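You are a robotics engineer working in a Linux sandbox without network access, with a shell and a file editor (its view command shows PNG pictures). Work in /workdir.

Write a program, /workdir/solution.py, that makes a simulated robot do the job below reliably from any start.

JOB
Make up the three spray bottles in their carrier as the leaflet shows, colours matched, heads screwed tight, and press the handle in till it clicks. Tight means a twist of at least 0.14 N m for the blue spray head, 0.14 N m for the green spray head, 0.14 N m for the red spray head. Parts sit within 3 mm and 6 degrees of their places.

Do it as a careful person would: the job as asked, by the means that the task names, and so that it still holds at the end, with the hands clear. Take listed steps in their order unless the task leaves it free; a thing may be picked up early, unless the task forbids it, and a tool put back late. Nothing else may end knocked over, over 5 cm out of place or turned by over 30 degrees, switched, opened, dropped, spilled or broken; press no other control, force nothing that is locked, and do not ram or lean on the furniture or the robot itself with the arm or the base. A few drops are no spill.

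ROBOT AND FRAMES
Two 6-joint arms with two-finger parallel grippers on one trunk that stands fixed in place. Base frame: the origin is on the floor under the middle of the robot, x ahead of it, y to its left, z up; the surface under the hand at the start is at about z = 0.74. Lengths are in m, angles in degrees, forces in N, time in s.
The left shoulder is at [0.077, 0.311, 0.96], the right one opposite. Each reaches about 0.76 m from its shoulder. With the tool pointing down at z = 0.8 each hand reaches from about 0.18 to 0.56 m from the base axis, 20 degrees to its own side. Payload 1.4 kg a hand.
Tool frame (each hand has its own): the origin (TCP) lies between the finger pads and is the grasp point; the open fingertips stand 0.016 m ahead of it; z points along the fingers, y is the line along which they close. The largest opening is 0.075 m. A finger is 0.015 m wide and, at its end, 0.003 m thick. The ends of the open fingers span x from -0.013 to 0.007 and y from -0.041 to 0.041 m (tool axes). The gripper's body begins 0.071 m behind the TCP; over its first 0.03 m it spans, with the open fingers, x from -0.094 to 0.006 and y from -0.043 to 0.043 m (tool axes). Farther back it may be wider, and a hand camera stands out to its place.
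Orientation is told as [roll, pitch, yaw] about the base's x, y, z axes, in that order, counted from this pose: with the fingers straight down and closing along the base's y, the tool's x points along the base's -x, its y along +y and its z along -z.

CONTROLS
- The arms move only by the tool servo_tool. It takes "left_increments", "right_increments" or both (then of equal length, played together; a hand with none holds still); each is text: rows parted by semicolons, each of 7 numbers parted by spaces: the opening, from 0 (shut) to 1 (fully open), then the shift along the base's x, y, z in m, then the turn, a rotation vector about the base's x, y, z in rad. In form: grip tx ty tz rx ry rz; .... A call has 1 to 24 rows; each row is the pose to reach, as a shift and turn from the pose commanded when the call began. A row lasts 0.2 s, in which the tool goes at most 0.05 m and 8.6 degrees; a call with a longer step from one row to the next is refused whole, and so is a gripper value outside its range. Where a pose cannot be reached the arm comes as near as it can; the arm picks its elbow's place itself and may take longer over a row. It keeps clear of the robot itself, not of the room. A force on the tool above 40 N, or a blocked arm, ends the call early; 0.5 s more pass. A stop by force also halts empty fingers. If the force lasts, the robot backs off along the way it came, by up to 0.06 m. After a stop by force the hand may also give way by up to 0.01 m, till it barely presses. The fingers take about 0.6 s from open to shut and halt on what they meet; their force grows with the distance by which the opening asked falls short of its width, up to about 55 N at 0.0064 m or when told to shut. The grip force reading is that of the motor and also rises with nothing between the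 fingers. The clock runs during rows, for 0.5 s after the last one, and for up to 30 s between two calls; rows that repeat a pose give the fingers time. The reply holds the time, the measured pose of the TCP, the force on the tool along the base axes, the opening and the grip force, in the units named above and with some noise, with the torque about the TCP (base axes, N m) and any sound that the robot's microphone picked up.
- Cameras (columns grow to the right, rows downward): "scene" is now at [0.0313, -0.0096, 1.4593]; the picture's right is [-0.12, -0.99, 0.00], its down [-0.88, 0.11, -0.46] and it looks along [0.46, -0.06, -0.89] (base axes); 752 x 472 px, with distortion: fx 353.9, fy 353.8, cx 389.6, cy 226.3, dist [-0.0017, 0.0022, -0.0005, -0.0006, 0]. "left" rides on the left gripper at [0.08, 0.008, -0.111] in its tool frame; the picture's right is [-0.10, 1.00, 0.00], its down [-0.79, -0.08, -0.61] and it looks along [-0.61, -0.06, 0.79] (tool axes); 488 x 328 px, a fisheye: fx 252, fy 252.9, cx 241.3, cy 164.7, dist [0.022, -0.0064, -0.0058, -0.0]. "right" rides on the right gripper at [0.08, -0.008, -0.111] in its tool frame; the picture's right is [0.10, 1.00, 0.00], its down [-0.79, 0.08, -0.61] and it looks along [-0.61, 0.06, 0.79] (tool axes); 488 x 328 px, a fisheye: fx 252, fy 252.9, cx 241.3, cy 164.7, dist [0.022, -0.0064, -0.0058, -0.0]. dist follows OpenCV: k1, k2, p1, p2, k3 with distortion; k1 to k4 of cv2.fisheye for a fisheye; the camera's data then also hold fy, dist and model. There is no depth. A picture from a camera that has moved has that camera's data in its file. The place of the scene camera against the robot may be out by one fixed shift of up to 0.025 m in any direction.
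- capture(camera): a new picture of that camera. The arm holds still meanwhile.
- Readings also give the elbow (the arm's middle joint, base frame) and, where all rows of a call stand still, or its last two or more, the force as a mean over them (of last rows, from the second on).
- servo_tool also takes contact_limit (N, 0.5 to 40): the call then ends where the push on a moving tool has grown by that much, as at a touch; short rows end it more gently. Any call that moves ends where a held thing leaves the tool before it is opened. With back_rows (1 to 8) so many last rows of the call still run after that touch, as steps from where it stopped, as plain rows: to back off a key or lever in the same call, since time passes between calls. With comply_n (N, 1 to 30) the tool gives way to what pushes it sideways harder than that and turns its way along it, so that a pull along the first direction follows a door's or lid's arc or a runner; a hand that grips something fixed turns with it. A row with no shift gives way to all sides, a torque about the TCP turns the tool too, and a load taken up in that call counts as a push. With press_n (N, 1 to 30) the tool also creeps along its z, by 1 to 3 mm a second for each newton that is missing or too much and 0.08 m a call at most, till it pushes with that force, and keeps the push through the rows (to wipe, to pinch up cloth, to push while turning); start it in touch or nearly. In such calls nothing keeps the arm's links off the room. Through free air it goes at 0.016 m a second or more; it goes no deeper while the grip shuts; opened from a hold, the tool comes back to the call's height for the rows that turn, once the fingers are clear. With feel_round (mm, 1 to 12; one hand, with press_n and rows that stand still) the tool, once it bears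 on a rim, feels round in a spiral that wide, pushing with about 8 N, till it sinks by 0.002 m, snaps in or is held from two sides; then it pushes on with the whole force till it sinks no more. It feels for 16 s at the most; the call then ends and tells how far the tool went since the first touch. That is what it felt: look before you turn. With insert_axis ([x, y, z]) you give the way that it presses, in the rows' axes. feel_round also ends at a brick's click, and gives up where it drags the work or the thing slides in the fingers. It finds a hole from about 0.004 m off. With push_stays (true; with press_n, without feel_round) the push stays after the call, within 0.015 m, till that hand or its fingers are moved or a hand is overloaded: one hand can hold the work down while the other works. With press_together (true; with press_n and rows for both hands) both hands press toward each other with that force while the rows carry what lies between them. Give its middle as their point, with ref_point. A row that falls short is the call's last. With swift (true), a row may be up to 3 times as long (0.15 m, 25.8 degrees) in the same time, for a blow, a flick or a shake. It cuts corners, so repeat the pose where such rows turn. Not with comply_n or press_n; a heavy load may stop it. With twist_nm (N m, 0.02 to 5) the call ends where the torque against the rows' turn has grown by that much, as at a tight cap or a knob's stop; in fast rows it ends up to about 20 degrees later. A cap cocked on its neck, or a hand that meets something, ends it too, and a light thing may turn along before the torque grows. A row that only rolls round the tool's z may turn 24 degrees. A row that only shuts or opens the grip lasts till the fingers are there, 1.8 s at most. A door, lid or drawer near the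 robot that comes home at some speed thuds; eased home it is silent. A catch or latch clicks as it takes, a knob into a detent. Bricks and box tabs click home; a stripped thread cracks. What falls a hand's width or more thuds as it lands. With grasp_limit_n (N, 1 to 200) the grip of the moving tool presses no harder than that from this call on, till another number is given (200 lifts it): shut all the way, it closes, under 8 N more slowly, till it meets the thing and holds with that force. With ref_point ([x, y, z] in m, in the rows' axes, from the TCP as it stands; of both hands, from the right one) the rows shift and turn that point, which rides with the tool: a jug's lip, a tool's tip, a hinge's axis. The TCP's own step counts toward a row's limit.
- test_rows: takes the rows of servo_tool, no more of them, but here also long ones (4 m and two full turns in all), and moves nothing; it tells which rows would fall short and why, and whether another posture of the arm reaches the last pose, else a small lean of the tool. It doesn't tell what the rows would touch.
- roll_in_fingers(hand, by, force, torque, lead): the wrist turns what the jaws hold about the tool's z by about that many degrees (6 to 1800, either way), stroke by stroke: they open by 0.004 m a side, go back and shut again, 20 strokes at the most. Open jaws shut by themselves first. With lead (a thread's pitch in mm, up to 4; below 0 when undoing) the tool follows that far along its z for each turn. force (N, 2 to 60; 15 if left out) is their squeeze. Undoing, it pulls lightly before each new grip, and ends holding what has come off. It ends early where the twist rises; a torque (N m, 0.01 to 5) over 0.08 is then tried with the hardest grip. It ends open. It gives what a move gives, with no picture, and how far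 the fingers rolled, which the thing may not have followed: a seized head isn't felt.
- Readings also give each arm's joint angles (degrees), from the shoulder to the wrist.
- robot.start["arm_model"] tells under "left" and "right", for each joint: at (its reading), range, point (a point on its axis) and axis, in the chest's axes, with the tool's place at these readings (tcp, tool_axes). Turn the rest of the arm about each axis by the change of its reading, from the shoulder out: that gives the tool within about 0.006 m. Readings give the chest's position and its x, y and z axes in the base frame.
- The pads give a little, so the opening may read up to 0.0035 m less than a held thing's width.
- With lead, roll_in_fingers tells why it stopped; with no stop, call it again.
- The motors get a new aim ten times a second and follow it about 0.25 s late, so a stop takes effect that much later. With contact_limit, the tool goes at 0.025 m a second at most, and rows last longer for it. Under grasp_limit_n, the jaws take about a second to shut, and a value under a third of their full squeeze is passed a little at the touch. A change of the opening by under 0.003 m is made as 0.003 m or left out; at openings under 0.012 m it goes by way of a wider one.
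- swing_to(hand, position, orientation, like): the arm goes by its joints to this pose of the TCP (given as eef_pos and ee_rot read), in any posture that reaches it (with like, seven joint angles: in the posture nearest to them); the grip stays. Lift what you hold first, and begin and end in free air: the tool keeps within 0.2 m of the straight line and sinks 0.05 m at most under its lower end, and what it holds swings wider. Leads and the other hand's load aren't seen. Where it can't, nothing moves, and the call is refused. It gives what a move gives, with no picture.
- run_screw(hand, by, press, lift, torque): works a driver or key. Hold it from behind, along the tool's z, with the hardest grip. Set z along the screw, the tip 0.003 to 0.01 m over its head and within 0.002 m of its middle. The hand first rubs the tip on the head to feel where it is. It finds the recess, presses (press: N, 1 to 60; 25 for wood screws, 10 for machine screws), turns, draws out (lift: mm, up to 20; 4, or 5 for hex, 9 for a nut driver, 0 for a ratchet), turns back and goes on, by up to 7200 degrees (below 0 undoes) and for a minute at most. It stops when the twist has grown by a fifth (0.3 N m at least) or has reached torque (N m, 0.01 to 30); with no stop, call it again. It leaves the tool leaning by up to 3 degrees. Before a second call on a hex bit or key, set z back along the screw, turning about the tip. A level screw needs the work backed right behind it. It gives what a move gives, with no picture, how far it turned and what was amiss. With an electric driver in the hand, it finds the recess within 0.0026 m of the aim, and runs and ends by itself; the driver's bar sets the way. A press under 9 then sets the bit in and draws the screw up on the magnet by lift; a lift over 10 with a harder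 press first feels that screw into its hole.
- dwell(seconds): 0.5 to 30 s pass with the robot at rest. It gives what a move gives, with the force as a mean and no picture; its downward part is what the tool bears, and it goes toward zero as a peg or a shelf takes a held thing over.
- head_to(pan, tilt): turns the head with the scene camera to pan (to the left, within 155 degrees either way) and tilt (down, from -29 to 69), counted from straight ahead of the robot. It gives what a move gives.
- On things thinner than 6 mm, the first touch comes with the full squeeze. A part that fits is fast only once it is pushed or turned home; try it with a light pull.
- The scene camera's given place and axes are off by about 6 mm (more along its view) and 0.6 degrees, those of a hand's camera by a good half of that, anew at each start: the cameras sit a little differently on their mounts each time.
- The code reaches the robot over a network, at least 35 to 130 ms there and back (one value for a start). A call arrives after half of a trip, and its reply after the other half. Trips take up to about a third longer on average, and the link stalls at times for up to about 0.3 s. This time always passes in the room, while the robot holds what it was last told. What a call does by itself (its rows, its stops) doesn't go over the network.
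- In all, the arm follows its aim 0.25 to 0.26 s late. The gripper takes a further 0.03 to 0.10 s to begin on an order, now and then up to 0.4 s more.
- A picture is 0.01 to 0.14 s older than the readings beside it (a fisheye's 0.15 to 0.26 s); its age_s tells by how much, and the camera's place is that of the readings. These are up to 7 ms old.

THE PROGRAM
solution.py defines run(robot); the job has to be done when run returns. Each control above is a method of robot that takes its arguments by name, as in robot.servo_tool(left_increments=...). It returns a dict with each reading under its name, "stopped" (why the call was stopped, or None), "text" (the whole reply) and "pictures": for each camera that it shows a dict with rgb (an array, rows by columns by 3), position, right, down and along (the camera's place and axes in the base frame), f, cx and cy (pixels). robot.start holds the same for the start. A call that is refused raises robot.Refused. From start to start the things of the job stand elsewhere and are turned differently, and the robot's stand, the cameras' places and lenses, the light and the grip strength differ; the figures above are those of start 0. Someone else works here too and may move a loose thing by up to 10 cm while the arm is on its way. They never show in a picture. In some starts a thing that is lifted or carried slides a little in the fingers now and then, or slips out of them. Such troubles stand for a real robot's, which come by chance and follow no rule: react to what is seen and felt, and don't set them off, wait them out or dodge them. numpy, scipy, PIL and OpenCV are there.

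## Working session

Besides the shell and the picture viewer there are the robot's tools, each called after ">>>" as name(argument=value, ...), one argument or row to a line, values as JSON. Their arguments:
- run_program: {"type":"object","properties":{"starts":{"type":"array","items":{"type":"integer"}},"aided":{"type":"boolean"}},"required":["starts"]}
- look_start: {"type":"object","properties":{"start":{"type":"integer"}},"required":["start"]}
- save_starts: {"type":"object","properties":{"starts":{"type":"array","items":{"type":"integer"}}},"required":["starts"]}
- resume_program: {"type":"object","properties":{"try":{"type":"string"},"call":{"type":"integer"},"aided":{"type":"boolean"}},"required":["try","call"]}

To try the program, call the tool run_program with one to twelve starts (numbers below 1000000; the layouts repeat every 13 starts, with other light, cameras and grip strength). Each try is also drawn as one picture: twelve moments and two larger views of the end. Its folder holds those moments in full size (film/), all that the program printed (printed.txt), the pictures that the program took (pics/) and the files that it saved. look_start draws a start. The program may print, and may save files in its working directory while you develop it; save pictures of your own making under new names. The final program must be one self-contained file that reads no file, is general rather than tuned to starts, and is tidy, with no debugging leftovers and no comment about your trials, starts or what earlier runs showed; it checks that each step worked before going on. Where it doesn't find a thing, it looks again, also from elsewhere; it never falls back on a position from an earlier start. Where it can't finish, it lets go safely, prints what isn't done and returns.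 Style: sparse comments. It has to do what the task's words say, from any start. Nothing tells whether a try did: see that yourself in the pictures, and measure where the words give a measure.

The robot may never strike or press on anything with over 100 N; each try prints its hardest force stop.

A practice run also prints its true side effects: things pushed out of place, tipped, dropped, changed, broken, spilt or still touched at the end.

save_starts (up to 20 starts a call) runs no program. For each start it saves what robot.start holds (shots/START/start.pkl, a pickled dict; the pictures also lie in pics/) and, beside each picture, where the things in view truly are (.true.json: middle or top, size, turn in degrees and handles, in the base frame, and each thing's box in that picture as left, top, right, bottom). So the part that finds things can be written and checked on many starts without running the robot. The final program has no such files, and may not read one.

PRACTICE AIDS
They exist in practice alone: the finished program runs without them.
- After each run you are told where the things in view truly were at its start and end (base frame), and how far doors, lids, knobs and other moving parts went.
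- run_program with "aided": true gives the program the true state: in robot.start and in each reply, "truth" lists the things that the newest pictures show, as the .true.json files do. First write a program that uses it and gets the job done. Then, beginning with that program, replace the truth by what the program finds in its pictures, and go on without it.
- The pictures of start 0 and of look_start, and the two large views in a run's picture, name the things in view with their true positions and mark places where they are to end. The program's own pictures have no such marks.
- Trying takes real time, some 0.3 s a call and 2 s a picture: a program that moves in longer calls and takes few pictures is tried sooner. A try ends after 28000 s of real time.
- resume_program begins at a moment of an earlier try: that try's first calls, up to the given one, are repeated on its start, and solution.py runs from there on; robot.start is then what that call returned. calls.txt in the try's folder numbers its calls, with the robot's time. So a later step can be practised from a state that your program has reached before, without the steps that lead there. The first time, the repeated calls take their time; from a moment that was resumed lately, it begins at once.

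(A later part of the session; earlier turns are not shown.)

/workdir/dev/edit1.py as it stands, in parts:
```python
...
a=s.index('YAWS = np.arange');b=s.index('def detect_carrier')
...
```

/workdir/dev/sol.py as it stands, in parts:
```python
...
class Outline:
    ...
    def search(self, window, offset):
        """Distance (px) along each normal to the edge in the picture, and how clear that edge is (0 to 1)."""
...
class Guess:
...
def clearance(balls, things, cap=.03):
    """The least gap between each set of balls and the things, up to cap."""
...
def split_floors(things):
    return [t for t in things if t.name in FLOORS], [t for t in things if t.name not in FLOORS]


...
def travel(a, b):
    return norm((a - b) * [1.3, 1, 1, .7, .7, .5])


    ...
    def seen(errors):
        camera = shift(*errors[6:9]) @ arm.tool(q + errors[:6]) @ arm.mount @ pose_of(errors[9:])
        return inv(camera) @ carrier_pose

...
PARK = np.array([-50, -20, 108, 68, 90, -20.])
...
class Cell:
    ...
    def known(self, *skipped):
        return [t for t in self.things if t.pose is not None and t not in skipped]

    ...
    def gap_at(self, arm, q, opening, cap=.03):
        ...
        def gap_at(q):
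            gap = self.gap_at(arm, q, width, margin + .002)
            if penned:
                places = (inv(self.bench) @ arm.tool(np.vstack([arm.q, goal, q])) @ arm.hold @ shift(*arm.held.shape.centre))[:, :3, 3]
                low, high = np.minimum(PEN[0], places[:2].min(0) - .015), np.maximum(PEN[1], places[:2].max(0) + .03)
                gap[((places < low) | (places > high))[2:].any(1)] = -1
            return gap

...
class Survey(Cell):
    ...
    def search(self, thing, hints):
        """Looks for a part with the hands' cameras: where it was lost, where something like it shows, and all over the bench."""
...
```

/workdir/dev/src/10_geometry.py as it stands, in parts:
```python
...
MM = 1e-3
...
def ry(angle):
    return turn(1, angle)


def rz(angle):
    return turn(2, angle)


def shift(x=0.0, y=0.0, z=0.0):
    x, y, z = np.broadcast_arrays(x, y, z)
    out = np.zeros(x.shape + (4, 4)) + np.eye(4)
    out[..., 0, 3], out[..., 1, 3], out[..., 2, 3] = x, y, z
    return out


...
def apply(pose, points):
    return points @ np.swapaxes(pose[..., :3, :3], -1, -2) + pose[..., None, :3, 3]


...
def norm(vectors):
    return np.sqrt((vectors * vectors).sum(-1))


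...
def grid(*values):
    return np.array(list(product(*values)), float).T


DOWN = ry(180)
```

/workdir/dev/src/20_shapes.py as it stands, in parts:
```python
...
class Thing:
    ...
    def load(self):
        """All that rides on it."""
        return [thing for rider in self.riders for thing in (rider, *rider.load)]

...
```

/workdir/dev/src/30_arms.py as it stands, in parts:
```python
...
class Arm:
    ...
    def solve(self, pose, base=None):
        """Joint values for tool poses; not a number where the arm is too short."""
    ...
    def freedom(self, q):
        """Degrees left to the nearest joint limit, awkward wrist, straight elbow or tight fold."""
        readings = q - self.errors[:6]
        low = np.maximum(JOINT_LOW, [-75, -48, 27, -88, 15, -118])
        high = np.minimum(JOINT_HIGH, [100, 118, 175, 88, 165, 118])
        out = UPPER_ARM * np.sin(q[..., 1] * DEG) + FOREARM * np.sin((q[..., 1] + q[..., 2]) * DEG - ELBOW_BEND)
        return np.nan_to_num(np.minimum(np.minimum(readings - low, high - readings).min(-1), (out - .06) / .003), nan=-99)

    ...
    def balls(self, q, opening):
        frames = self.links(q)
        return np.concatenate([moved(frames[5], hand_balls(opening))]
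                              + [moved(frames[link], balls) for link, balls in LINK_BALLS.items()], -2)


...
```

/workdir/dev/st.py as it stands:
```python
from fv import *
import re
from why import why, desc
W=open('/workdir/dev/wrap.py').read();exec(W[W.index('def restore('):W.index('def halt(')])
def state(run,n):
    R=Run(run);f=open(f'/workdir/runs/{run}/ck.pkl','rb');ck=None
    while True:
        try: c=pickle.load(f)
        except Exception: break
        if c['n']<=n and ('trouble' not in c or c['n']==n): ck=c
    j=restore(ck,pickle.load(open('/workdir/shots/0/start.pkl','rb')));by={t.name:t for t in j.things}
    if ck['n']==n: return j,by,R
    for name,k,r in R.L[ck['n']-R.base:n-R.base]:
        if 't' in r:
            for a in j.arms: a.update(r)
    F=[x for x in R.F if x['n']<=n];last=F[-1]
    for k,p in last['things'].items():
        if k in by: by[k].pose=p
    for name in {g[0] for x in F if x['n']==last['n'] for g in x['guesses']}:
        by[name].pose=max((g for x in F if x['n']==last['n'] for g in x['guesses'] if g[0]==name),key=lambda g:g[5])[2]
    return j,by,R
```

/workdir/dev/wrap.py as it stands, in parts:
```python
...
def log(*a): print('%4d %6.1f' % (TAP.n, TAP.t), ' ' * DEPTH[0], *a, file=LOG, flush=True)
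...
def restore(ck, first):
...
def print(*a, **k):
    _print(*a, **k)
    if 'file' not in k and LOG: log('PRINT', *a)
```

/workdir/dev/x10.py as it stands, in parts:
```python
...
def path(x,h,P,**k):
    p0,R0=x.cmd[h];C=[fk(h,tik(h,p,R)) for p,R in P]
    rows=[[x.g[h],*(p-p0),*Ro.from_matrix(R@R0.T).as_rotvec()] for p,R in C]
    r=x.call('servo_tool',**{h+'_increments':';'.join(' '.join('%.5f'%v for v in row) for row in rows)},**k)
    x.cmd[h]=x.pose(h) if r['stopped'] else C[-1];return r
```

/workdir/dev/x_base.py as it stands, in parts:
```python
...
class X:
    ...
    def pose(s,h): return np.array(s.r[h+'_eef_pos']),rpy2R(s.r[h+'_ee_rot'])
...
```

View /workdir/runs/042_start48/film.png

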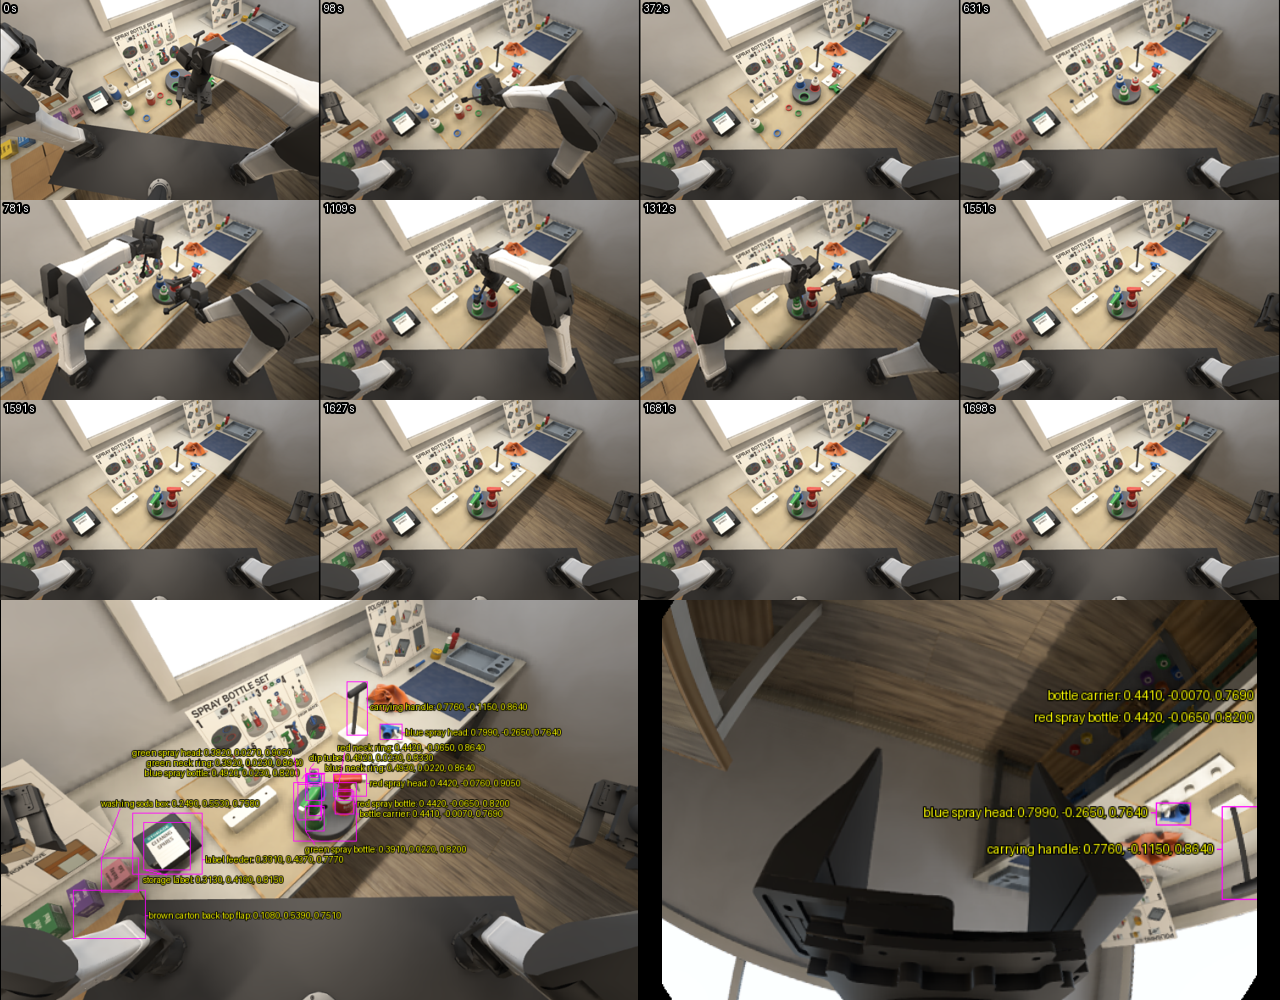

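```bash
cd /workdir; sed -n 728,750p runs/042_start48/log.txt | cut -c1-190; grep -n -B14 -A8 "close_in (R,blue head" runs/036_start9/log.txt | head -40 | cut -c1-190; python - <<'E'
import json
for s in (9,4):
  d=json.load(open(f'shots/{s}/pics/000_scene.true.json'))
  for t in (d if isinstance(d,list) else d['things']):
    if 'head' in t['name'] or 'rack' in t['name'] or 'handle' in t['name']: print(s,{k:v for k,v in t.items() if k!='box'})
E
cat dev/lay.py; cat dev/src/10_geometry.py | sed -n 1,118p
```

```text
 712 1505.6   fit inspect carrier 0.51/318 [-0.7 -0.5  1.7 -0.1  0.  -0.4] | green bottle 0.37/98 [ 1.1 -1.3 -0.5  0.2  1.2 -0. ] | green head 0.70/260 [-0.8  0.7  1.8 -1.4 -0.4 -0.3]
 712 1505.6  inspect [ -57.9    1.4 -127.5] off 0.1
 712 1505.6  ===== advance blue head blue bottle
 712 1505.6  refresh
 715 1511.9  locate blue head
 718 1518.2   look R [-10. -13.  15.]
 721 1526.2   look R [-11.  12.  14.]
 721 1526.2    fit sight blue head 0.83/268 [-0.3  0.4 -0.3 -0.3 -0.  -0.6]
 721 1526.2    fit sight blue head 0.83/268 [ 0.  -0.1  0.8 -1.6 -0.2 -0.7]
 721 1526.2    fit sight blue head 0.27/303 [-7.4 -9.3  7.5 -6.1  3.5 -3.6]
 721 1526.2    fit sight blue head 0.34/226 [ 4.1  6.8 -5.9  1.2  4.4  3.4]
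 721 1526.2   sight 0.83/268 at [ 797.3 -265.2  764.6] lean 94
 721 1526.2   fit locate handle 0.61/68 [ 2.6  6.7 -1.1  0.2  0.   0.1]
 721 1526.2  pick (inf,L,0){}
 721 1526.2  pick (inf,L,0){}
 721 1526.2  pick (11.4,R,1096) w5 t-118{}
 721 1526.2  pick R blue head 1096 ()
 724 1535.7    fit confirm blue head 0.74/383 [-0.2  0.8 -0.2 -0.2 -0.1  0.1]
 725 1539.1    slide R miss [ 0.3 -0.3  2.8  0.2 -0.5  0. ] F [-2.8 -0.1  0.9] CL
 726 1540.2    slide R miss [ 0.3 -0.5 -0.4 -0.1  0.  -0.2] F [-0.3 -0.1  0.7] 
 727 1542.2    let_go R 0.026
 729 1546.0     withdraw R [-13.3  -6.3 -59.3  -0.2   0.1  -0.1] F [ 2.6 -0.6 -0.6]
 729 1546.0  PRINT Trying again: the right hand did not get hold of the blue head.
311- 764 1544.3   look R [-20.  -8.   3.]
312- 766 1549.4   look R [-11.  12.  14.]
313- 766 1549.4   fit sight blue head 0.74/273 [-0.3 -0.1 -1.6 -0.1 -0.5 -0.4]
314- 766 1549.4   fit sight blue head 0.37/226 [-3.  -0.6 -1.4 -2.3  8.5  3.5]
315- 766 1549.4   fit sight blue head 0.50/244 [10.7  7.5 -2.4 -6.8 10.7 -3.7]
316- 766 1549.4   fit sight blue head 0.29/246 [-8.2 -0.7 -0.   0.   0.3  0.5]
317- 766 1549.4   fit locate handle 0.56/60 [-1.8 -3.   0.  -0.5  0.1 -0.3]
318- 766 1549.4  pick (inf,L,0){}
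319- 766 1549.4  pick (inf,L,0){}
320- 766 1549.4  pick (11.7,R,1095) w5 t147{}
321- 766 1549.4  pick R blue head 1095 ()
322- 768 1557.9    fit confirm blue head 0.73/370 [-0.8  0.6  0.7  0.1  0.   0. ]
323- 769 1561.2    slide R miss [ 0.9 -1.   0.5 -0.2 -0.1  0. ] F [-3.4 -0.1  0.6] CL
324- 770 1562.4    slide R miss [-0.5 -0.6 -1.4  0.4 -0.  -0.1] F [ 2.8  0.2 -0.9] 
325: 771 1564.7   close_in (R,blue head) w5 t147 open 4.3
326- 772 1567.1   slide R miss [-1.5  0.4 -2.8 -0.   0.4  0.1] F [ 0.7 -0.2 -1. ]  part [-1.8  0.4 -2.9]
327- 773 1567.1   fit measure_hold blue head 0.57/141 [ 4.6  4.9  5.3  1.4 -3.9  3.8]
328- 773 1567.1   fit measure_hold blue head 0.56/142 [ 0.5 -2.6 -6.9  0.8 11.4 -5.3]
329- 773 1567.1   fit measure_hold blue head 0.38/140 [ 11.   10.   14.7   3.5 -17.4   9.4]
330- 773 1567.1   fit measure_hold blue head 0.44/109 [ -2.5  -9.3 -13.7  -7.3  12.2  -9.6]
331- 773 1567.1   fit measure_hold blue head 0.19/158 [  9.7   1.1  17.7  -2.6 -12.3  -7.3]
332- 773 1567.1  ===== advance blue head blue bottle
333- 773 1567.1  hand_over R 18
--
349- 783 1586.5  pick L blue head 278 ()
350- 786 1608.3    fit confirm blue head 0.78/377 [ 0.9  0.5 -0.  -0.  -0.1  0.1]
351- 787 1611.5    slide L miss [ 0.7 -0.   2.4 -0.3  0.1 -0.4] F [0.1 0.3 0.5] CL
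352- 788 1612.6    slide L miss [ 0.2 -0.2  0.7 -0.1  0.  -0. ] F [0.2 0.2 0.8] 
353- 789 1614.6   close_in (L,blue head) w33 t-135 open 33.5
354- 790 1617.0   slide L miss [-0.8 -0.7 -3.9  0.   0.2  0.2] F [ 0.1  0.2 -1. ]  part [-0.8 -0.7 -3.9]
355- 791 1617.0   fit measure_hold blue head 0.72/134 [ 0.9  1.6  2.8  0.2 -1.7 -0.1]
356- 791 1617.0  ===== advance blue head blue bottle
357- 791 1617.0  hand_over L 15
358- 795 1632.2   look R [ -7. -15.   4.]
359- 796 1632.2   fit measure_hold blue head 0.74/319 [ 1.3 -0.4  0.3 -0.1 -1.3  0. ]
360- 798 1637.2    fit confirm blue head 0.78/426 [-0.3 -0.2  0.1  0.1 -0.1 -0.2]
361- 799 1640.5    slide R miss [ 0.3  1.5  0.4  0.3 -0.2  0. ] F [ 0.2 -0.   0.8] CL
362- 800 1641.6    slide R miss [-0.1  0.1  1.3 -0.1  0.1  0.1] F [-0.9  0.1 -0.5] 
363: 801 1643.6   close_in (R,blue head) w24 t50 open 24.5
364- 801 1643.6   let_go L 0.0475
9 {'name': 'green spray head', 'centre': [0.573, -0.239, 0.763], 'size': [0.084, 0.034, 0.068], 'yaw': 117.0, 'tilt': 98, 'foot_top_z': [0.74, 0.787]}
9 {'name': 'red spray head', 'centre': [0.69, -0.25, 0.791], 'size': [0.084, 0.034, 0.068], 'yaw': 45.0, 'tilt': 0, 'foot_top_z': [0.757, 0.824]}
9 {'name': 'carrying handle', 'centre': [0.776, -0.115, 0.864], 'size': [0.084, 0.022, 0.221], 'yaw': -45.0, 'tilt': 0, 'foot_top_z': [0.754, 0.975]}
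4 {'name': 'blue spray head', 'centre': [0.702, -0.064, 0.763], 'size': [0.084, 0.034, 0.068], 'yaw': -136.0, 'tilt': 98, 'foot_top_z': [0.74, 0.787]}
4 {'name': 'green spray head', 'centre': [0.597, -0.194, 0.763], 'size': [0.084, 0.034, 0.068], 'yaw': -129.0, 'tilt': 99, 'foot_top_z': [0.74, 0.787]}
4 {'name': 'red spray head', 'centre': [0.665, -0.301, 0.763], 'size': [0.084, 0.034, 0.068], 'yaw': -83.0, 'tilt': 98, 'foot_top_z': [0.74, 0.787]}
4 {'name': 'carrying handle', 'centre': [0.787, -0.11, 0.864], 'size': [0.084, 0.022, 0.221], 'yaw': -46.0, 'tilt': 0, 'foot_top_z': [0.754, 0.975]}
from dv import *
def layout(s):
    st=pickle.load(open(f'/workdir/shots/{s}/start.pkl','rb'));T={t['name']:t for c in ('scene','left','right') for t in json.load(open(f'/workdir/shots/{s}/pics/000_{c}.true.json'))['things']}
    T.setdefault('blue spray head',dict(name='blue spray head',centre=[.72,-.15,.763],yaw=0,tilt=98,size=[0,0,.068]));T.setdefault('red neck ring',dict(name='ring',centre=[.37,.15,.754],yaw=0,tilt=0,size=[0,0,.011]))
    class R: start=st
    j=Job(R);h=T['carrying handle'];j.bench=shift(*h['centre'][:2],BOARD_TOP)@rz(h['yaw']+90)@shift(.005,.22)
    for f in j.fixtures: f.pose=j.bench
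    for t,p in zip(j.tubes+[j.handle],TUBE_PLACES+[HANDLE_PLACE]): t.pose=j.bench@p
    j.carrier.pose=tpose(T['bottle carrier'])
    p=st['pictures']['scene'];v=View(p,picture_pose(p),SCENE_VIEW_NOISE,np.vstack([a.balls(a.q,.075) for a in j.arms]))
    for t in j.coloured:
        tt=T[t.name.replace(' ',' neck ' if t.kind=='ring' else ' spray ')];t.pose=tpose(tt)
        if t.pose is None:
            C=[shift(*tt['centre'])@R@shift(*-t.shape.centre) for R in ([rz(tt['yaw']+180)@rx(k*tt['tilt']) for k in (1,-1)] if t.kind=='head' else [rz(tt['yaw']+k)@ry(90) for k in (0,180)] if t.kind=='bottle' else [np.eye(4)])]
            t.pose=max(C,key=lambda c:Outline(v,t.shape,c,[]).match(.04)[0])
            if t.kind=='ring': t.pose[2,3]=.749
    if s==4: j.heads[BLUE].pose=shift(.702,-.064,.763)@rz(44)@rx(-98)@shift(*-j.heads[BLUE].shape.centre)
    for a in j.arms: a.readings=PARK.copy()
    return j
def desc(G,i):
    p=G.poses[i];return 'w%.0f t%.0f'%(G.width[i]*1e3,math.degrees(math.acos(-p[2,2]))*(1 if p[2,0]<=0 else -1))
if __name__=='__main__':
  print({k:len(g.poses) for k,g in GRASPS.items()})
  for s in map(int,sys.argv[1:]):
    j=layout(s);out=[];t0=time.time()
    order=sorted(COLOURS,key=lambda c:-norm((j.carrier.pose@WELLS[c])[:2,3]-j.arms[0].base[:2]))
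    order2=sorted(COLOURS,key=lambda c:-norm((j.carrier.pose@WELLS[c])[:2,3]-j.arms[1].base[:2]))
    steps=[(j.bottles[c],j.carrier) for c in order]+[(j.rings[c],j.bottles[c]) for c in order]+[(t,j.bottles[c]) for t,c in zip(j.tubes,order)]+[(j.heads[c],j.bottles[c]) for c in order2]+[(j.handle,j.carrier)]
    for t,seat in steps:
        P=Plan(j,t,*j.entries(t,seat));c,arm,i=P.pick(t.pose);G=P.grasps
        if c==np.inf: c,arm,i=P.pick(t.pose,True);out.append('DEEP')
        if c==np.inf: out.append(f'{t.name[0]}{t.kind[:2]} FAIL pick{[round(P.pick_costs(a,t.pose).min(),1) for a in j.arms]} place{[round(P.placing[a].min(),1) for a in j.arms]}')
        else:
            d=f'{t.name[0]}{t.kind[:2]} {c:.1f}{arm.side[0].upper()} {desc(G,i)}'
            o=P.onward(arm,G.poses[i],i,deep=True)
            d+={'insert':'','put down':' PUT'}.get(o[1],'') if o[1]!='hand over' else '>'+desc(G,o[3])
            out.append(d)
        t.pose=seat_pose(t,seat)@(rz(bearing(WELLS[t.colour][:3,3])-bearing((inv(j.carrier.pose)@seat.pose)[:3,0]))@shift(z=-.006) if t.kind=='head' else np.eye(4));t.seat=seat;seat.riders.append(t)
    print(s,'%.0fs'%(time.time()-t0),' | '.join(out).replace('np.float64',''))
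"""Makes up three spray bottles in their carrier with two arms and three cameras.

Poses are 4x4 matrices in the base frame, lengths in metres, angles in degrees.
"""
import math
from contextlib import suppress
from functools import partial
from itertools import product

import cv2
import numpy as np
from scipy.sparse.csgraph import dijkstra
from scipy.spatial import ConvexHull
from scipy.spatial.distance import cdist
from scipy.spatial.transform import Rotation

MM = 1e-3
DEG = math.pi / 180
RANDOM = np.random.default_rng(0)


class Trouble(Exception):
    """A step did not work; the caller may look again and retry."""


class OutOfBounds(Trouble):
    """The controller would not take the arm along a route."""


class NoWay(Trouble):
    """No plan was found, so trying again is of little use till something else has changed."""


# ---------------------------------------------------------------- geometry

def turn(axis, angle):
    angle = np.asarray(angle, float) * DEG
    out = np.zeros(angle.shape + (4, 4))
    i, j = (axis + 1) % 3, (axis + 2) % 3
    out[..., axis, axis] = out[..., 3, 3] = 1
    out[..., i, i] = out[..., j, j] = np.cos(angle)
    out[..., j, i] = np.sin(angle)
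    out[..., i, j] = -out[..., j, i]
    return out


def rx(angle):
    return turn(0, angle)


def ry(angle):
    return turn(1, angle)


def rz(angle):
    return turn(2, angle)


def shift(x=0.0, y=0.0, z=0.0):
    x, y, z = np.broadcast_arrays(x, y, z)
    out = np.zeros(x.shape + (4, 4)) + np.eye(4)
    out[..., 0, 3], out[..., 1, 3], out[..., 2, 3] = x, y, z
    return out


def inv(pose):
    out = np.zeros_like(pose)
    out[..., :3, :3] = np.swapaxes(pose[..., :3, :3], -1, -2)
    out[..., :3, 3:] = -out[..., :3, :3] @ pose[..., :3, 3:]
    out[..., 3, 3] = 1
    return out


def apply(pose, points):
    return points @ np.swapaxes(pose[..., :3, :3], -1, -2) + pose[..., None, :3, 3]


def pose_of(twist):
    out = np.eye(4)
    out[:3, :3] = cv2.Rodrigues(np.array(twist[3:], float))[0]
    out[:3, 3] = twist[:3]
    return out


def twist_of(pose):
    return np.concatenate([pose[..., :3, 3], Rotation.from_matrix(pose[..., :3, :3]).as_rotvec()], -1)


def spread(lengths, angles):
    """Standard deviations of a pose, given in mm and degrees."""
    return np.r_[np.ones(3) * lengths * MM, np.ones(3) * angles * DEG]


def norm(vectors):
    return np.sqrt((vectors * vectors).sum(-1))


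def unit(vectors):
    return vectors / (norm(vectors)[..., None] + 1e-12)


def wrap(angle):
    return (angle + 180) % 360 - 180


def bearing(vector):
    return np.arctan2(vector[..., 1], vector[..., 0]) / DEG


def lean(pose):
    return math.acos(np.clip(pose[2, 2], -1, 1)) / DEG


def grid(*values):
    return np.array(list(product(*values)), float).T


DOWN = ry(180)
```

```bash
cd /workdir/dev; cat dv.py | head -30; cat > w1.py <<'E'
from st import *
def cks(run):
    f=open(f'/workdir/runs/{run}/ck.pkl','rb');C=[]
    while True:
        try: C.append(pickle.load(f))
        except Exception: return C
st0=pickle.load(open('/workdir/shots/0/start.pkl','rb'))
def job(run,n): 
    j=restore([c for c in cks(run) if c['n']<=n][-1],st0);return j,{t.name:t for t in j.things}
if __name__=='__main__':
  np.set_printoptions(precision=3,suppress=True,linewidth=200)
  for run,n in (('042_start48',712),('042_start48',750),('036_start9',762)):
    j,by=job(run,n);a=j.arms[1];t=by['blue head'];base=a.base+a.errors[6:9]
    print(run,n,'err',a.errors[:9],'centre',t.centre,'r',norm((t.centre-base)[:2]))
    for nm,p in dict(collar=(0,0,8),tail=(-28,0,58),nozzle=(50,0,56),trig=(41,0,4),waist=(0,0,35)).items():
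        w=apply(t.pose,np.array(p)*MM)[0];print('  ',nm,w,'r %.3f'%norm((w-base)[:2]))
  floors=split_floors(j.known())[0]
  for z in (.753,.76,.77,.78,.79):
    best=[]
    for r in np.arange(.68,.78,.002):
        yaw,tilt,roll=grid((-20,-10,0,10,20),range(30,91,3),range(-120,121,10))
        p=base*[1,1,0]+[r*math.cos(.05),r*math.sin(.05),z]
        T=shift(*p)@rz(3+yaw)@ry(-tilt)@DOWN@rz(roll)@shift(z=-.016)
        q=a.solve(T);ok=np.flatnonzero(a.freedom(q)>2.5)
        if len(ok): ok=ok[clearance(a.balls(q[ok],0),floors)>.001]
        if len(ok): best=(r,yaw[ok[0]],tilt[ok[0]],roll[ok[0]],q[ok[0]].round())
    print(z,best)
E
OMP_NUM_THREADS=1 python w1.py
```

```text
import sys,time,pickle,json;sys.path.insert(0,'/workdir/dev')
from sol import *
from util import montage,shots
np.set_printoptions(precision=3,suppress=True,linewidth=170)
def tpose(t):
    n=t['name'];c=np.array(t['centre']);h=t['size'][2]/2
    if 'carrier' in n: return shift(*c)@rz(t['yaw'])@shift(z=-.02)
    if t['tilt']<2 and 'head' in n: return shift(*c)@rz(t['yaw']+180)@shift(-.009,0,-h)
    if t['tilt']<2: return shift(*c)@rz(t['yaw'])@shift(z=-h)
    return None
def draw(view,items,others=(),zoom=2,crop=None,edges=False):
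    im=cv2.resize(view.rgb,None,fx=zoom,fy=zoom,interpolation=cv2.INTER_CUBIC);P=[]
    for shape,pose in items:
        o=Outline(view,shape,pose,[x for x in list(items)+list(others) if x[1] is not pose]);P+=list(o.pixels)
        for p,c in zip(o.pixels,o.channel): cv2.circle(im,tuple(((p+.5)*zoom*8-4).astype(int).tolist()),8,[(0,255,255),(255,0,255),(255,255,0),(255,128,0),(0,0,255)][c],-1,cv2.LINE_AA,3)
    if crop and len(P):
        c=((np.min(P,0)+np.max(P,0))/2*zoom).astype(int);im=cv2.getRectSubPix(im,(crop,crop),tuple(map(float,c)))
    return im
def calls(run):
    f=open(f'/workdir/runs/{run}/calls.pkl','rb');st=pickle.load(f);L=[]
    while True:
        try: L.append(pickle.load(f))
        except Exception: return st,L
def pic(p): return {**p,'rgb':cv2.imdecode(p['rgb'],1)}
def odd(r): return {k:v for k,v in r.items() if v and not k.startswith(('left_','right_','chest','head pan')) and k not in('t','truth','pictures') and 'allow' not in k}
def rows(k): return [(h,np.array([[float(x) for x in r.split()] for r in k[h+'_increments'].split(';')])) for h in('left','right') if h+'_increments' in k][0]
042_start48 712 err [-0.231 -0.041  0.216 -2.505 -0.838  0.479 -0.     0.008  0.003] centre [ 0.798 -0.266  0.765] r 0.7384609406703075
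   collar [ 0.784 -0.241  0.765] r 0.727
   tail [ 0.84  -0.252  0.756] r 0.781
   nozzle [ 0.79  -0.31   0.771] r 0.731
   trig [ 0.756 -0.27   0.773] r 0.697
   waist [ 0.805 -0.259  0.763] r 0.746
042_start48 750 err [-0.231 -0.041  0.216 -2.505 -0.838  0.479 -0.     0.008  0.003] centre [ 0.808 -0.255  0.761] r 0.7493103555519978
   collar [ 0.787 -0.239  0.765] r 0.729
   tail [ 0.842 -0.226  0.757] r 0.785
   nozzle [ 0.818 -0.3    0.757] r 0.759
   trig [ 0.771 -0.277  0.765] r 0.712
   waist [ 0.812 -0.246  0.761] r 0.754
036_start9 762 err [-0.217  0.118  0.138 -2.517 -0.809  0.619 -0.003  0.009  0.004] centre [ 0.794 -0.264  0.765] r 0.7377574586920294
   collar [ 0.781 -0.24   0.765] r 0.726
   tail [ 0.836 -0.251  0.756] r 0.781
   nozzle [ 0.787 -0.309  0.771] r 0.730
   trig [ 0.752 -0.269  0.773] r 0.696
   waist [ 0.802 -0.257  0.763] r 0.746
0.753 (np.float64(0.7540000000000001), np.float64(-20.0), np.float64(63.0), np.float64(90.0), array([  4.,  92.,  32.,  -5., 109., 100.]))
0.76 (np.float64(0.7600000000000001), np.float64(-20.0), np.float64(66.0), np.float64(90.0), array([  4.,  93.,  30.,  -7., 109.,  99.]))
0.77 (np.float64(0.7660000000000001), np.float64(-20.0), np.float64(72.0), np.float64(90.0), array([  5.,  95.,  30., -16., 110.,  97.]))
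0.78 (np.float64(0.7700000000000001), np.float64(-10.0), np.float64(78.0), np.float64(80.0), array([  2.,  96.,  30., -24.,  98.,  82.]))
0.79 (np.float64(0.7720000000000001), np.float64(-10.0), np.float64(75.0), np.float64(90.0), array([  2.,  94.,  30., -19.,  98.,  92.]))
```

```bash
cd /workdir; for r in 46 48 49; do echo == $r; grep -B17 "PRINT.*hold of the dip" runs/042_start$r/log.txt | grep -v "look\|=====" | cut -c1-170; done
```

```text
== 46
 306  581.1  refresh
 309  589.1  locate dip tube 2
 314  600.4    fit sight dip tube 2 0.89/158 [-2.   2.4 -2.9 -1.  -0.1 -3.6]
 314  600.4   sight 0.89/158 at [515.3  23.7 820.7] lean 1
 314  600.4   fit locate dip tube 3 0.72/143 [-4.2  0.7 -3.7 -1.  -0.2 -1.9]
 314  600.4  pick (1.48,R,436) w12 t40{}
 314  600.4  pick R dip tube 2 436 ()
 317  610.8    fit confirm dip tube 2 0.89/236 [ 2.4 -1.1  1.   0.1  0.1  0. ]
 318  612.1    slide R miss [ 1.1  0.3 -0.3 -0.1 -0.  -0.1] F [-0.8 -0.5 -0.2] 
 319  615.1    slide R miss [-1.3 -0.7  0.9 -0.4  0.2 -0.3] F [-1.6 -1.2 -0.1] CL
 320  616.3    slide R miss [-1.3 -0.3 -1.2  0.   0.1  0.1] F [-0.8 -0.6  0.2] 
 321  617.4    slide R miss [ 2.1  0.2  0.8 -0.1 -0.2  0.1] F [-2.1 -1.5 -0.3] 
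 322  618.6    slide R miss [-0.2 -0.3 -1.4 -0.1  0.3 -0.1] F [ 2.   1.6 -0.1] 
 323  620.6    let_go R 0.03
 325  624.3     withdraw R [-40.1   0.2 -64.   -0.1  -0.   -0.1] F [-0.1 -0.  -0.8]
 325  624.3  PRINT Trying again: the right hand did not get hold of the dip tube 2.
== 48
 335  690.8  check_seated True [-0.4 -1.9 -6.2  0.6 -1.8  0. ]
 335  690.8  refresh
 339  701.8  locate dip tube 2
 343  712.5    fit sight dip tube 2 0.85/127 [ 0.  -0.3 -0.6  0.5  0.1 -0.5]
 343  712.5   sight 0.85/127 at [453.4 232.7 821.1] lean 1
 343  712.5   fit locate dip tube 3 0.61/126 [ 0.5 -1.1  0.1 -0.4 -0.3 -0. ]
 343  712.5  pick (1.61,R,505) w12 t60{}
 343  712.5  pick R dip tube 2 505 ()
 347  722.4    fit confirm dip tube 2 0.87/214 [ 1.   0.4  3.2 -0.1 -0.1  0. ]
 348  725.4    slide R miss [ 1.2 -1.6  1.5 -0.2 -0.1 -0.3] F [-1.4 -2.4  0.2] CL
 349  726.6    slide R miss [ 0.9  0.5  1.2  0.2 -0.1  0.1] F [-1.3 -2.2  0.1] 
 350  727.7    slide R miss [-0.3 -0.6 -1.2 -0.2  0.2  0.1] F [1.1 0.8 0.1] 
 351  729.7    let_go R 0.03
 353  733.2     withdraw R [-15.2  -0.1 -58.9  -0.1   0.2  -0.4] F [ 0.5  0.9 -0.3]
 353  733.2  PRINT Trying again: the right hand did not get hold of the dip tube 2.
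== 49
 279  525.8  refresh
 281  531.4  locate dip tube 1
 285  540.4    fit sight dip tube 1 0.84/146 [-0.9  1.6  2.   0.3  0.2  2.7]
 285  540.4   sight 0.84/146 at [509.2  25.3 820.4] lean 1
 285  540.4   fit locate dip tube 2 0.77/104 [-1.1  2.5  2.4  1.  -0.9  3. ]
 285  540.4   fit locate dip tube 3 0.73/70 [ 2.  -0.2  2.4 -1.5  0.   0.6]
 285  540.4  pick (1.47,R,435) w12 t40{}
 285  540.4  pick R dip tube 1 435 ()
 288  550.2    fit confirm dip tube 1 0.85/219 [ 3.4 -1.3  0.5 -0.   0.2  0.1]
 289  551.5    slide R miss [-1.3 -0.3 -2.1 -0.4  0.4  0.4] F [-1.6 -0.8 -0.2] 
 290  554.6    slide R miss [ 0.9  1.2 -0.2 -0.2 -0.1 -0.3] F [-1.6 -1.1 -0.5] CL
 291  555.8    slide R miss [-1.5 -0.6 -1.6  0.2  0.3  0.3] F [-0.3 -0.1 -0.7] 
 292  557.0    slide R miss [-0.6 -0.3 -0.3 -0.2  0.3 -0.1] F [-1.6 -1.2 -0.2] 
 293  559.0    let_go R 0.03
 295  562.6     withdraw R [-13.2   0.1 -66.   -0.2  -0.1  -0.1] F [ 0.8  0.3 -0.1]
 295  562.6  PRINT Trying again: the right hand did not get hold of the dip tube 1.
--
 297  563.6   refresh
 299  568.0  refresh
 300  568.0  locate dip tube 1
 304  576.7    fit sight dip tube 1 0.80/122 [-2.5 -0.3 -1.5  1.1  0.6 -0.5]
 304  576.7   sight 0.80/122 at [510.1  23.7 819.4] lean 2
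 304  576.7   fit locate dip tube 2 0.81/96 [ 1.2 -0.3 -1.5 -1.2  1.1  0.4]
 304  576.7   fit locate dip tube 3 0.41/33 [ 1.  -1.4 -3.5 -0.5 -0.7 -0.5]
 304  576.7  pick (1.48,R,438) w12 t40{}
 304  576.7  pick R dip tube 1 438 ()
 307  585.6    fit confirm dip tube 1 0.82/187 [ 2.   0.2  1.1 -0.1 -0.6 -0. ]
 308  588.8    slide R miss [-0.4 -1.6 -0.  -0.1  0.4 -0.1] F [-1.8 -1.2  0. ] CL
 309  590.0    slide R miss [-0.8 -0.5 -0.4 -0.3 -0.1 -0.2] F [-0.9 -0.9  0.2] 
 310  591.9    let_go R 0.03
 312  595.5     withdraw R [-13.7  -0.7 -62.6  -0.1  -0.3  -0.4] F [ 0.1  0.2 -0.6]
 312  595.5  PRINT Trying again: the right hand did not get hold of the dip tube 1.
```

```bash
cd /workdir; grep -B9 "PRINT Try" runs/042_start42/log.txt | cut -c1-170
```

```text
 438  850.6   slide L miss [ 0.6 -0.4  1.4 -0.1 -0.3 -0.3] F [-2.1  0.8 -0.2] 
 439  852.2  close_in (L,red head) w33 t15 open 32.8
 441  858.6  stroke (L,-80,6) False {}
 441  858.6  let_go L
 443  862.4   withdraw L [-34.9   8.4 -54.3  -1.9  14.8   0.2] F [-1.9  1.1 -0.8]
 443  862.4  ===== screw_on red head
 446  869.9   fit confirm red head 0.82/130 [ 1.4  0.8 -0.   0.4  0.3 -0.9]
 447  872.0   slide L miss [-6.   3.9 -3.4 -0.8 -1.1  0.1] F [-2.1  1.5 -0.4] 
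 448  873.8   slide L miss [-5.4  4.1 -4.1 -0.4 -0.9 -0.2] F [-1.9  1.2 -0.5] 
 448  873.8  PRINT Trying again: the left arm is held up.
--
 496  983.3   slide R miss [-0.1  0.5  0.1 -0.2 -0.1  0. ] F [-0.4 -0.5  0.3] CL
 497  984.9  close_in (R,red head) w33 t30 open 32.8
 500  993.3  stroke (R,-110,6) False {}
 500  993.3  let_go R
 502  997.1   withdraw R [-19.1   0.5 -86.6   0.  -14.5  -0.4] F [0.7 0.9 0.5]
 502  997.1  ===== screw_on red head
 505 1006.2   fit confirm red head 0.85/120 [ 1.1 -0.7  1.   0.1 -0.4  0. ]
 506 1007.5   slide L miss [ 5.6 -3.8  2.2 -1.  -1.6  0.1] F [ 1.7 -1.   0. ] 
 507 1008.7   slide L miss [ 5.5 -4.5  1.9 -1.1 -1.5 -0.1] F [0.2 0.  0.1] 
 507 1008.7  PRINT Trying again: the left arm is held up.
--
 544 1083.8  inspect [ -57.6   -0.2 -127.1] off 26.5
 544 1083.8  ===== point_outward red head
 547 1093.1   fit confirm red head 0.91/111 [ 1.3 -1.2 -0.5  0.1 -0.5  1. ]
 548 1094.4   slide R miss [-0.7  0.3 -0.8 -0.1  0.2 -0.3] F [-0.9 -0.3  0.2] 
 549 1097.5   slide R miss [ 1.9 -1.2  0.6  0.1  0.1  0.1] F [ 0.2 -0.3  0.5] CL
 550 1098.7   slide R miss [ 2.2  1.4  3.5  0.2 -0.5  0.2] F [-1.  -0.7 -0.6] 
 551 1099.9   slide R miss [ 2.4  2.2  2.9  0.  -0.5 -0.3] F [2.6 1.  0.3] 
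 552 1101.1   slide R miss [ 1.7  2.   5.1  0.5 -0.2  0.3] F [-0.9 -0.4 -0.1] 
 553 1102.3   slide R miss [ 5.6  3.2  8.9  1.  -1.6  0.1] F [-0.9 -0.3 -0.5] 
 553 1102.3  PRINT Trying again: the right arm is held up.
--
 603 1212.7   fit measure_hold green head 0.62/60 [ 1.3  0.4  1.8 -3.9 -4.9  4.1]
 603 1212.7   fit measure_hold green head 0.70/109 [-4.9 -0.1 -6.9 -0.2  4.4 -3.3]
 603 1212.7  ===== advance green head green bottle
 603 1212.7  hand_over L 194
 606 1227.0   look R [  1. -22.   3.]
 607 1227.0   fit measure_hold green head 0.57/184 [ 0.2 -5.3  3.3  8.4  1.9  3.4]
 607 1227.0   fit measure_hold green head 0.52/221 [ 0.5 -7.4  2.1 12.5  1.4  3.2]
 607 1227.0   fit measure_hold green head 0.79/175 [-1.6 -6.1  6.  16.3 -0.5  5.9]
 609 1229.9    fit confirm green head 0.85/288 [-0.4 -2.   1.4  0.4 -0.   0.3]
 609 1229.9  PRINT Trying again: the right hand cannot reach that far.
```

```bash
cd /workdir; head -c 600 runs/042_start42/calls.txt; echo; sed -n 445,449p runs/042_start42/calls.txt | cut -c1-400;  sed -n 549,554p runs/042_start42/calls.txt | cut -c1-400; sed -n 322,324p runs/042_start46/calls.txt | cut -c1-300; cd dev; cat > w2.py <<'E'
from w1 import *
np.set_printoptions(precision=2,suppress=True,linewidth=200)
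for c in cks('042_start42'):
    if c['step']=='recover':
        j=restore(c,st0)
        for a in j.arms:
            if travel(a.q,PARK)>10: print(c['n'],a.side,'q',a.q,'lag',a.lag,'way',a.way,'cmd-read',a.solve(a.command,a.base)-a.readings,'free',a.freedom(a.q),'tcp',a.pose[:3,3],'F',a.force,a.torque,'gap',j.gap_at(a,a.q[None],a.opening)*1e3)
E
OMP_NUM_THREADS=1 python w2.py
```

```text
1 2.6 s servo_tool
2 6.2 s servo_tool
3 7.3 s head_to
4 8.4 s dwell
5 8.5 s capture
6 16.6 s servo_tool
7 16.6 s capture
8 19.2 s servo_tool
9 19.2 s capture
10 22.4 s servo_tool
11 22.4 s capture
12 25.5 s servo_tool
13 25.6 s capture
14 28.7 s servo_tool
15 28.8 s capture
16 32.1 s servo_tool
17 32.2 s capture
18 34.7 s servo_tool
19 34.8 s capture
20 39.1 s servo_tool
21 41.1 s servo_tool
22 41.2 s capture
23 44.9 s servo_tool
24 44.9 s capture
25 47.2 s servo_tool
26 47.3 s capture
27 50.1 s servo_tool
28 50.2 s capture
29 53.5 s servo_tool
30 53.6 s capture
31 58.3 s servo_tool
32 60.9 s 
445 869.9 s servo_tool
446 870.0 s capture
447 872.0 s servo_tool
448 873.8 s servo_tool
449 874.9 s dwell
549 1097.5 s servo_tool
550 1098.7 s servo_tool
551 1099.9 s servo_tool
552 1101.1 s servo_tool
553 1102.3 s servo_tool
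554 1103.4 s dwell
322 618.6 s servo_tool
323 620.6 s servo_tool
324 621.8 s servo_tool
448 left q [ 33.37  40.38  58.14  78.36 104.99  81.58] lag [ 0.56  1.2  -1.2   1.2   0.6   0.44] way [ 1.  1. -1.  1.  1. -1.] cmd-read [ 0.44  4.92 -8.58  5.83  0.6   0.44] free 11.950189858260273 tcp [0.44 0.05 0.94] F [-1.91  1.23 -0.47] [ 0.02  0.01 -0.01] gap [4.07]
507 left q [31.48 48.3  35.31 84.54 89.92  0.56] lag [ 0.01 -0.77  1.2   1.2   0.1  -0.04] way [-1.  1.  1.  1. -1. -1.] cmd-read [ 0.12 -0.8   1.38  2.77  0.1  -0.04] free 5.776995372608766 tcp [0.45 0.06 0.98] F [0.22 0.02 0.14] [-0.05 -0.14 -0.02] gap [27.84]
553 right q [ 34.42  42.35  60.84  52.08  55.72 -53.64] lag [-0.38 -1.2   1.2  -1.2  -0.33  0.01] way [-1. -1.  1. -1. -1. -1.] cmd-read [-0.27 -1.3   2.43 -1.37 -0.33  0.01] free 33.8865342964048 tcp [0.46 0.06 0.94] F [-0.93 -0.33 -0.46] [-0.01 -0.02  0.  ] gap [1.44]
609 left q [ 34.11 -10.02 152.53 -52.12  42.21 -15.01] lag [ 0.04  0.21  0.22 -1.12  0.37 -0.3 ] way [-1. -1.  1. -1. -1. -1.] cmd-read [ 0.2   0.23  0.2  -1.13  0.5  -0.28] free 22.80453393093876 tcp [0.3  0.   1.02] F [ 0.59 -0.48 -0.4 ] [ 0.    0.   -0.02] gap [23.88]
609 right q [ 11.3  -17.81 132.1   17.59   7.49 -57.25] lag [-0.29  0.29  0.39 -1.2  -0.37  0.5 ] way [-1. -1.  1. -1. -1. -1.] cmd-read [-0.17  0.32  0.39 -1.49 -0.37  0.5 ] free -10.748346867555533 tcp [ 0.3  -0.08  1.06] F [ 0.28 -0.14 -0.08] [-0.01  0.   -0.04] gap [17.85]
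932 right q [ 41.83  29.98  53.8   75.91  85.43 -56.78] lag [-0.16 -0.14  0.36 -0.03 -0.31 -0.62] way [-1.  1. -1.  1. -1. -1.] cmd-read [-0.04 -0.11  0.36 -0.03 -0.31 -0.62] free 16.492576590334764 tcp [ 0.42 -0.01  1.04] F [-0.66 -0.29  0.02] [ 0.04 -0.01  0.01] gap [30.]
940 left q [ 30.65  25.27  74.23  69.2   80.55 -84.66] lag [ 0.05 -0.46  1.2  -0.78  0.14  0.2 ] way [ 1.  1. -1.  1.  1. -1.] cmd-read [-0.07 -0.49  1.29 -0.78  0.14  0.2 ] free 21.11806639173014 tcp [0.44 0.1  0.98] F [-1.75  0.79 -0.59] [-0.03  0.    0.  ] gap [30.]
948 right q [  28.84   33.41   63.69   76.42   76.6  -107.83] lag [ 0.43 -0.23 -0.12  0.3   0.32 -0.04] way [ 1.  1. -1.  1.  1. -1.] cmd-read [ 0.31 -0.26 -0.12  0.3   0.32 -0.04] free 11.390203057836032 tcp [ 0.47 -0.07  0.97] F [-1.93 -1.39 -0.89] [0.01 0.01 0.01] gap [24.46]
```

```bash
cd /workdir/dev; cat > w3.py <<'E'
import glob,re,json,numpy as np,os
for r in sorted(glob.glob('/workdir/runs/0[34]*_start*')):
    if not os.path.exists(r+'/log.txt'): continue
    L=open(r+'/log.txt').read().split('\n')
    if 'resume' in L[0]: continue
    s=int(r.split('start')[1].split('_')[0]);T={}
    for c in('scene','left','right'):
        for t in json.load(open(f'/workdir/shots/{s%13}/pics/000_{c}.true.json'))['things']: T.setdefault(t['name'].replace('spray ','').replace('neck ','').replace('carrying ',''),[]).append(t['centre'])
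    cur=None;seen={}
    for l in L:
        m=re.search(r' locate (.*)$',l)
        if m and 'fit' not in l: cur=m.group(1)
        m=re.search(r' sight \S+ at \[(.*)\] lean',l)
        if m and cur not in seen:
            k=re.sub(r' \d','',cur)
            if k in T:
                p=np.array(m.group(1).split(),float);d=min((p-np.array(c)*1e3 for c in T[k]),key=np.linalg.norm);seen[cur]=(d,l.split()[1])
    if seen:
        med=np.median([d for d,_ in seen.values()],0)
        print(os.path.basename(r),[(k,(d-med).round().tolist(),t) for k,(d,t) in seen.items() if np.linalg.norm((d-med)[:2])>14])
E
python w3.py | grep -v "\[\]"
```

```text
042_start45 [('dip tube 1', [-20.0, -669.0, -66.0], '662.3')]
042_start48 [('red bottle', [-77.0, -58.0, -39.0], '210.5')]
```

```bash
cd /workdir; grep -l "has moved" runs/0[34]*/printed.txt | while read f; do echo $f $(grep "has moved" $f | sort | uniq -c | tr '\n' ' '); done | cut -c1-200; sed -n '/===== advance red bottle/,/close_in (.,red bottle/p' runs/042_start48/log.txt | head -40 | cut -c1-160; grep -n "=====" runs/042_start48/log.txt | head -8
```

```text
runs/030_start2/printed.txt 1 raise Trouble(f'the {thing.name} has moved') 1 <run_path>.Trouble: the blue head has moved
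runs/035_start16/printed.txt 1 Trying again: the green ring has moved.
runs/035_start19/printed.txt 1 Trying again: the green bottle has moved.
runs/035_start22/printed.txt 1 Trying again: the red ring has moved.
runs/035_start25/printed.txt 1 Left for later: the red head has moved. 1 Stopped: the red head has moved. 10 Trying again: the red head has moved.
runs/035_start9/printed.txt 2 Trying again: the red head has moved.
runs/037_start29/printed.txt 2 Trying again: the dip tube 2 has moved.
runs/037_start31/printed.txt 2 Trying again: the dip tube 2 has moved.
runs/037_start38/printed.txt 1 Trying again: the red ring has moved.
  65  115.4  ===== advance red bottle carrier
  65  115.4  refresh
  66  115.4  locate red bottle
  68  125.3   look R [-30. -15.  18.]
  71  132.5   look R [-31.  14.  18.]
  71  132.5    fit sight red bottle 0.31/246 [-8.6  7.1  3.3 -0.6 -1.5  0.4]
  71  132.5    fit sight red bottle 0.33/244 [ 7.6  4.  -3.3 -0.  -1.8 -0.6]
  71  132.5    fit sight red bottle 0.36/257 [-13.2 -11.   10.9  -0.3   1.5  -1.5]
  71  132.5    fit sight red bottle 0.30/206 [-3.3 -3.9  6.5  0.5 -2.1 -0.6]
  71  132.5   sight None
  71  132.5  PRINT Trying again: the red bottle is not where it was.
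  71  132.5  ===== recover
  71  132.5  recover
  73  133.9   refresh
  75  138.3  ===== advance red bottle carrier
  75  138.3  refresh
  76  138.3  locate red bottle
  76  138.3   search red bottle ()
  78  144.3    look R [-30. -15.  17.]
  80  149.7    look R [-36.   9.   9.]
  80  149.7     fit sight red bottle 0.28/197 [ 3.7 -0.8  5.5  0.9 -2.2 -2.8]
  80  149.7     fit sight red bottle 0.26/203 [-7.7  1.3  7.5  0.2  1.1 11.5]
  80  149.7     fit sight red bottle 0.26/257 [-23.6  -1.7   0.8   0.2  -0.1  -3.6]
  80  149.7    sight None
  82  159.9    look R [-8. 11. 18.]
  85  166.4    look R [-14. -14.   9.]
  85  166.4     fit sight red bottle 0.25/233 [  0.4   0.1 -13.6   2.3   2.4  -8.9]
  85  166.4     fit sight red bottle 0.09/225 [-1.   6.8  5.9 -1.1  0.9  3.9]
  85  166.4     fit sight red bottle 0.13/239 [ 3.6  2.7 11.1  0.8 -0.5  1.8]
  85  166.4    sight None
  87  179.1    look R [ -8. -18.  10.]
  89  183.9    look R [-9.  9. 18.]
  89  183.9     fit sight red bottle 0.03/45 [ 7.6 10.4 -5.9 -0.1  0.8 -2.1]
  89  183.9     fit sight red bottle 0.10/86 [-4.1 22.3 -5.6  0.6  0.6 -4.3]
  89  183.9     fit sight red bottle 0.01/106 [-17.1  13.2  -1.1   0.2   0.4   4.7]
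  89  183.9    sight None
  92  197.6    look L [-6. 16. 13.]
  94  202.5    look L [-17.  -9.   9.]
  94  202.5     fit sight red bottle 0.13/290 [-1.5 -1.2  0.2  2.7 -1.3 -1.7]
  94  202.5     fit sight red bottle 0.14/292 [-1.1  0.4  0.7  0.4 -1.4 -2.4]
6:  65  115.4  ===== advance red bottle carrier
17:  71  132.5  ===== recover
20:  75  138.3  ===== advance red bottle carrier
79: 110  237.5  ===== advance red bottle carrier
94: 123  265.5  ===== advance red bottle carrier
108: 138  290.8  ===== advance blue bottle carrier
136: 153  334.5  ===== advance blue bottle carrier
158: 171  363.2  ===== advance green bottle carrier
```

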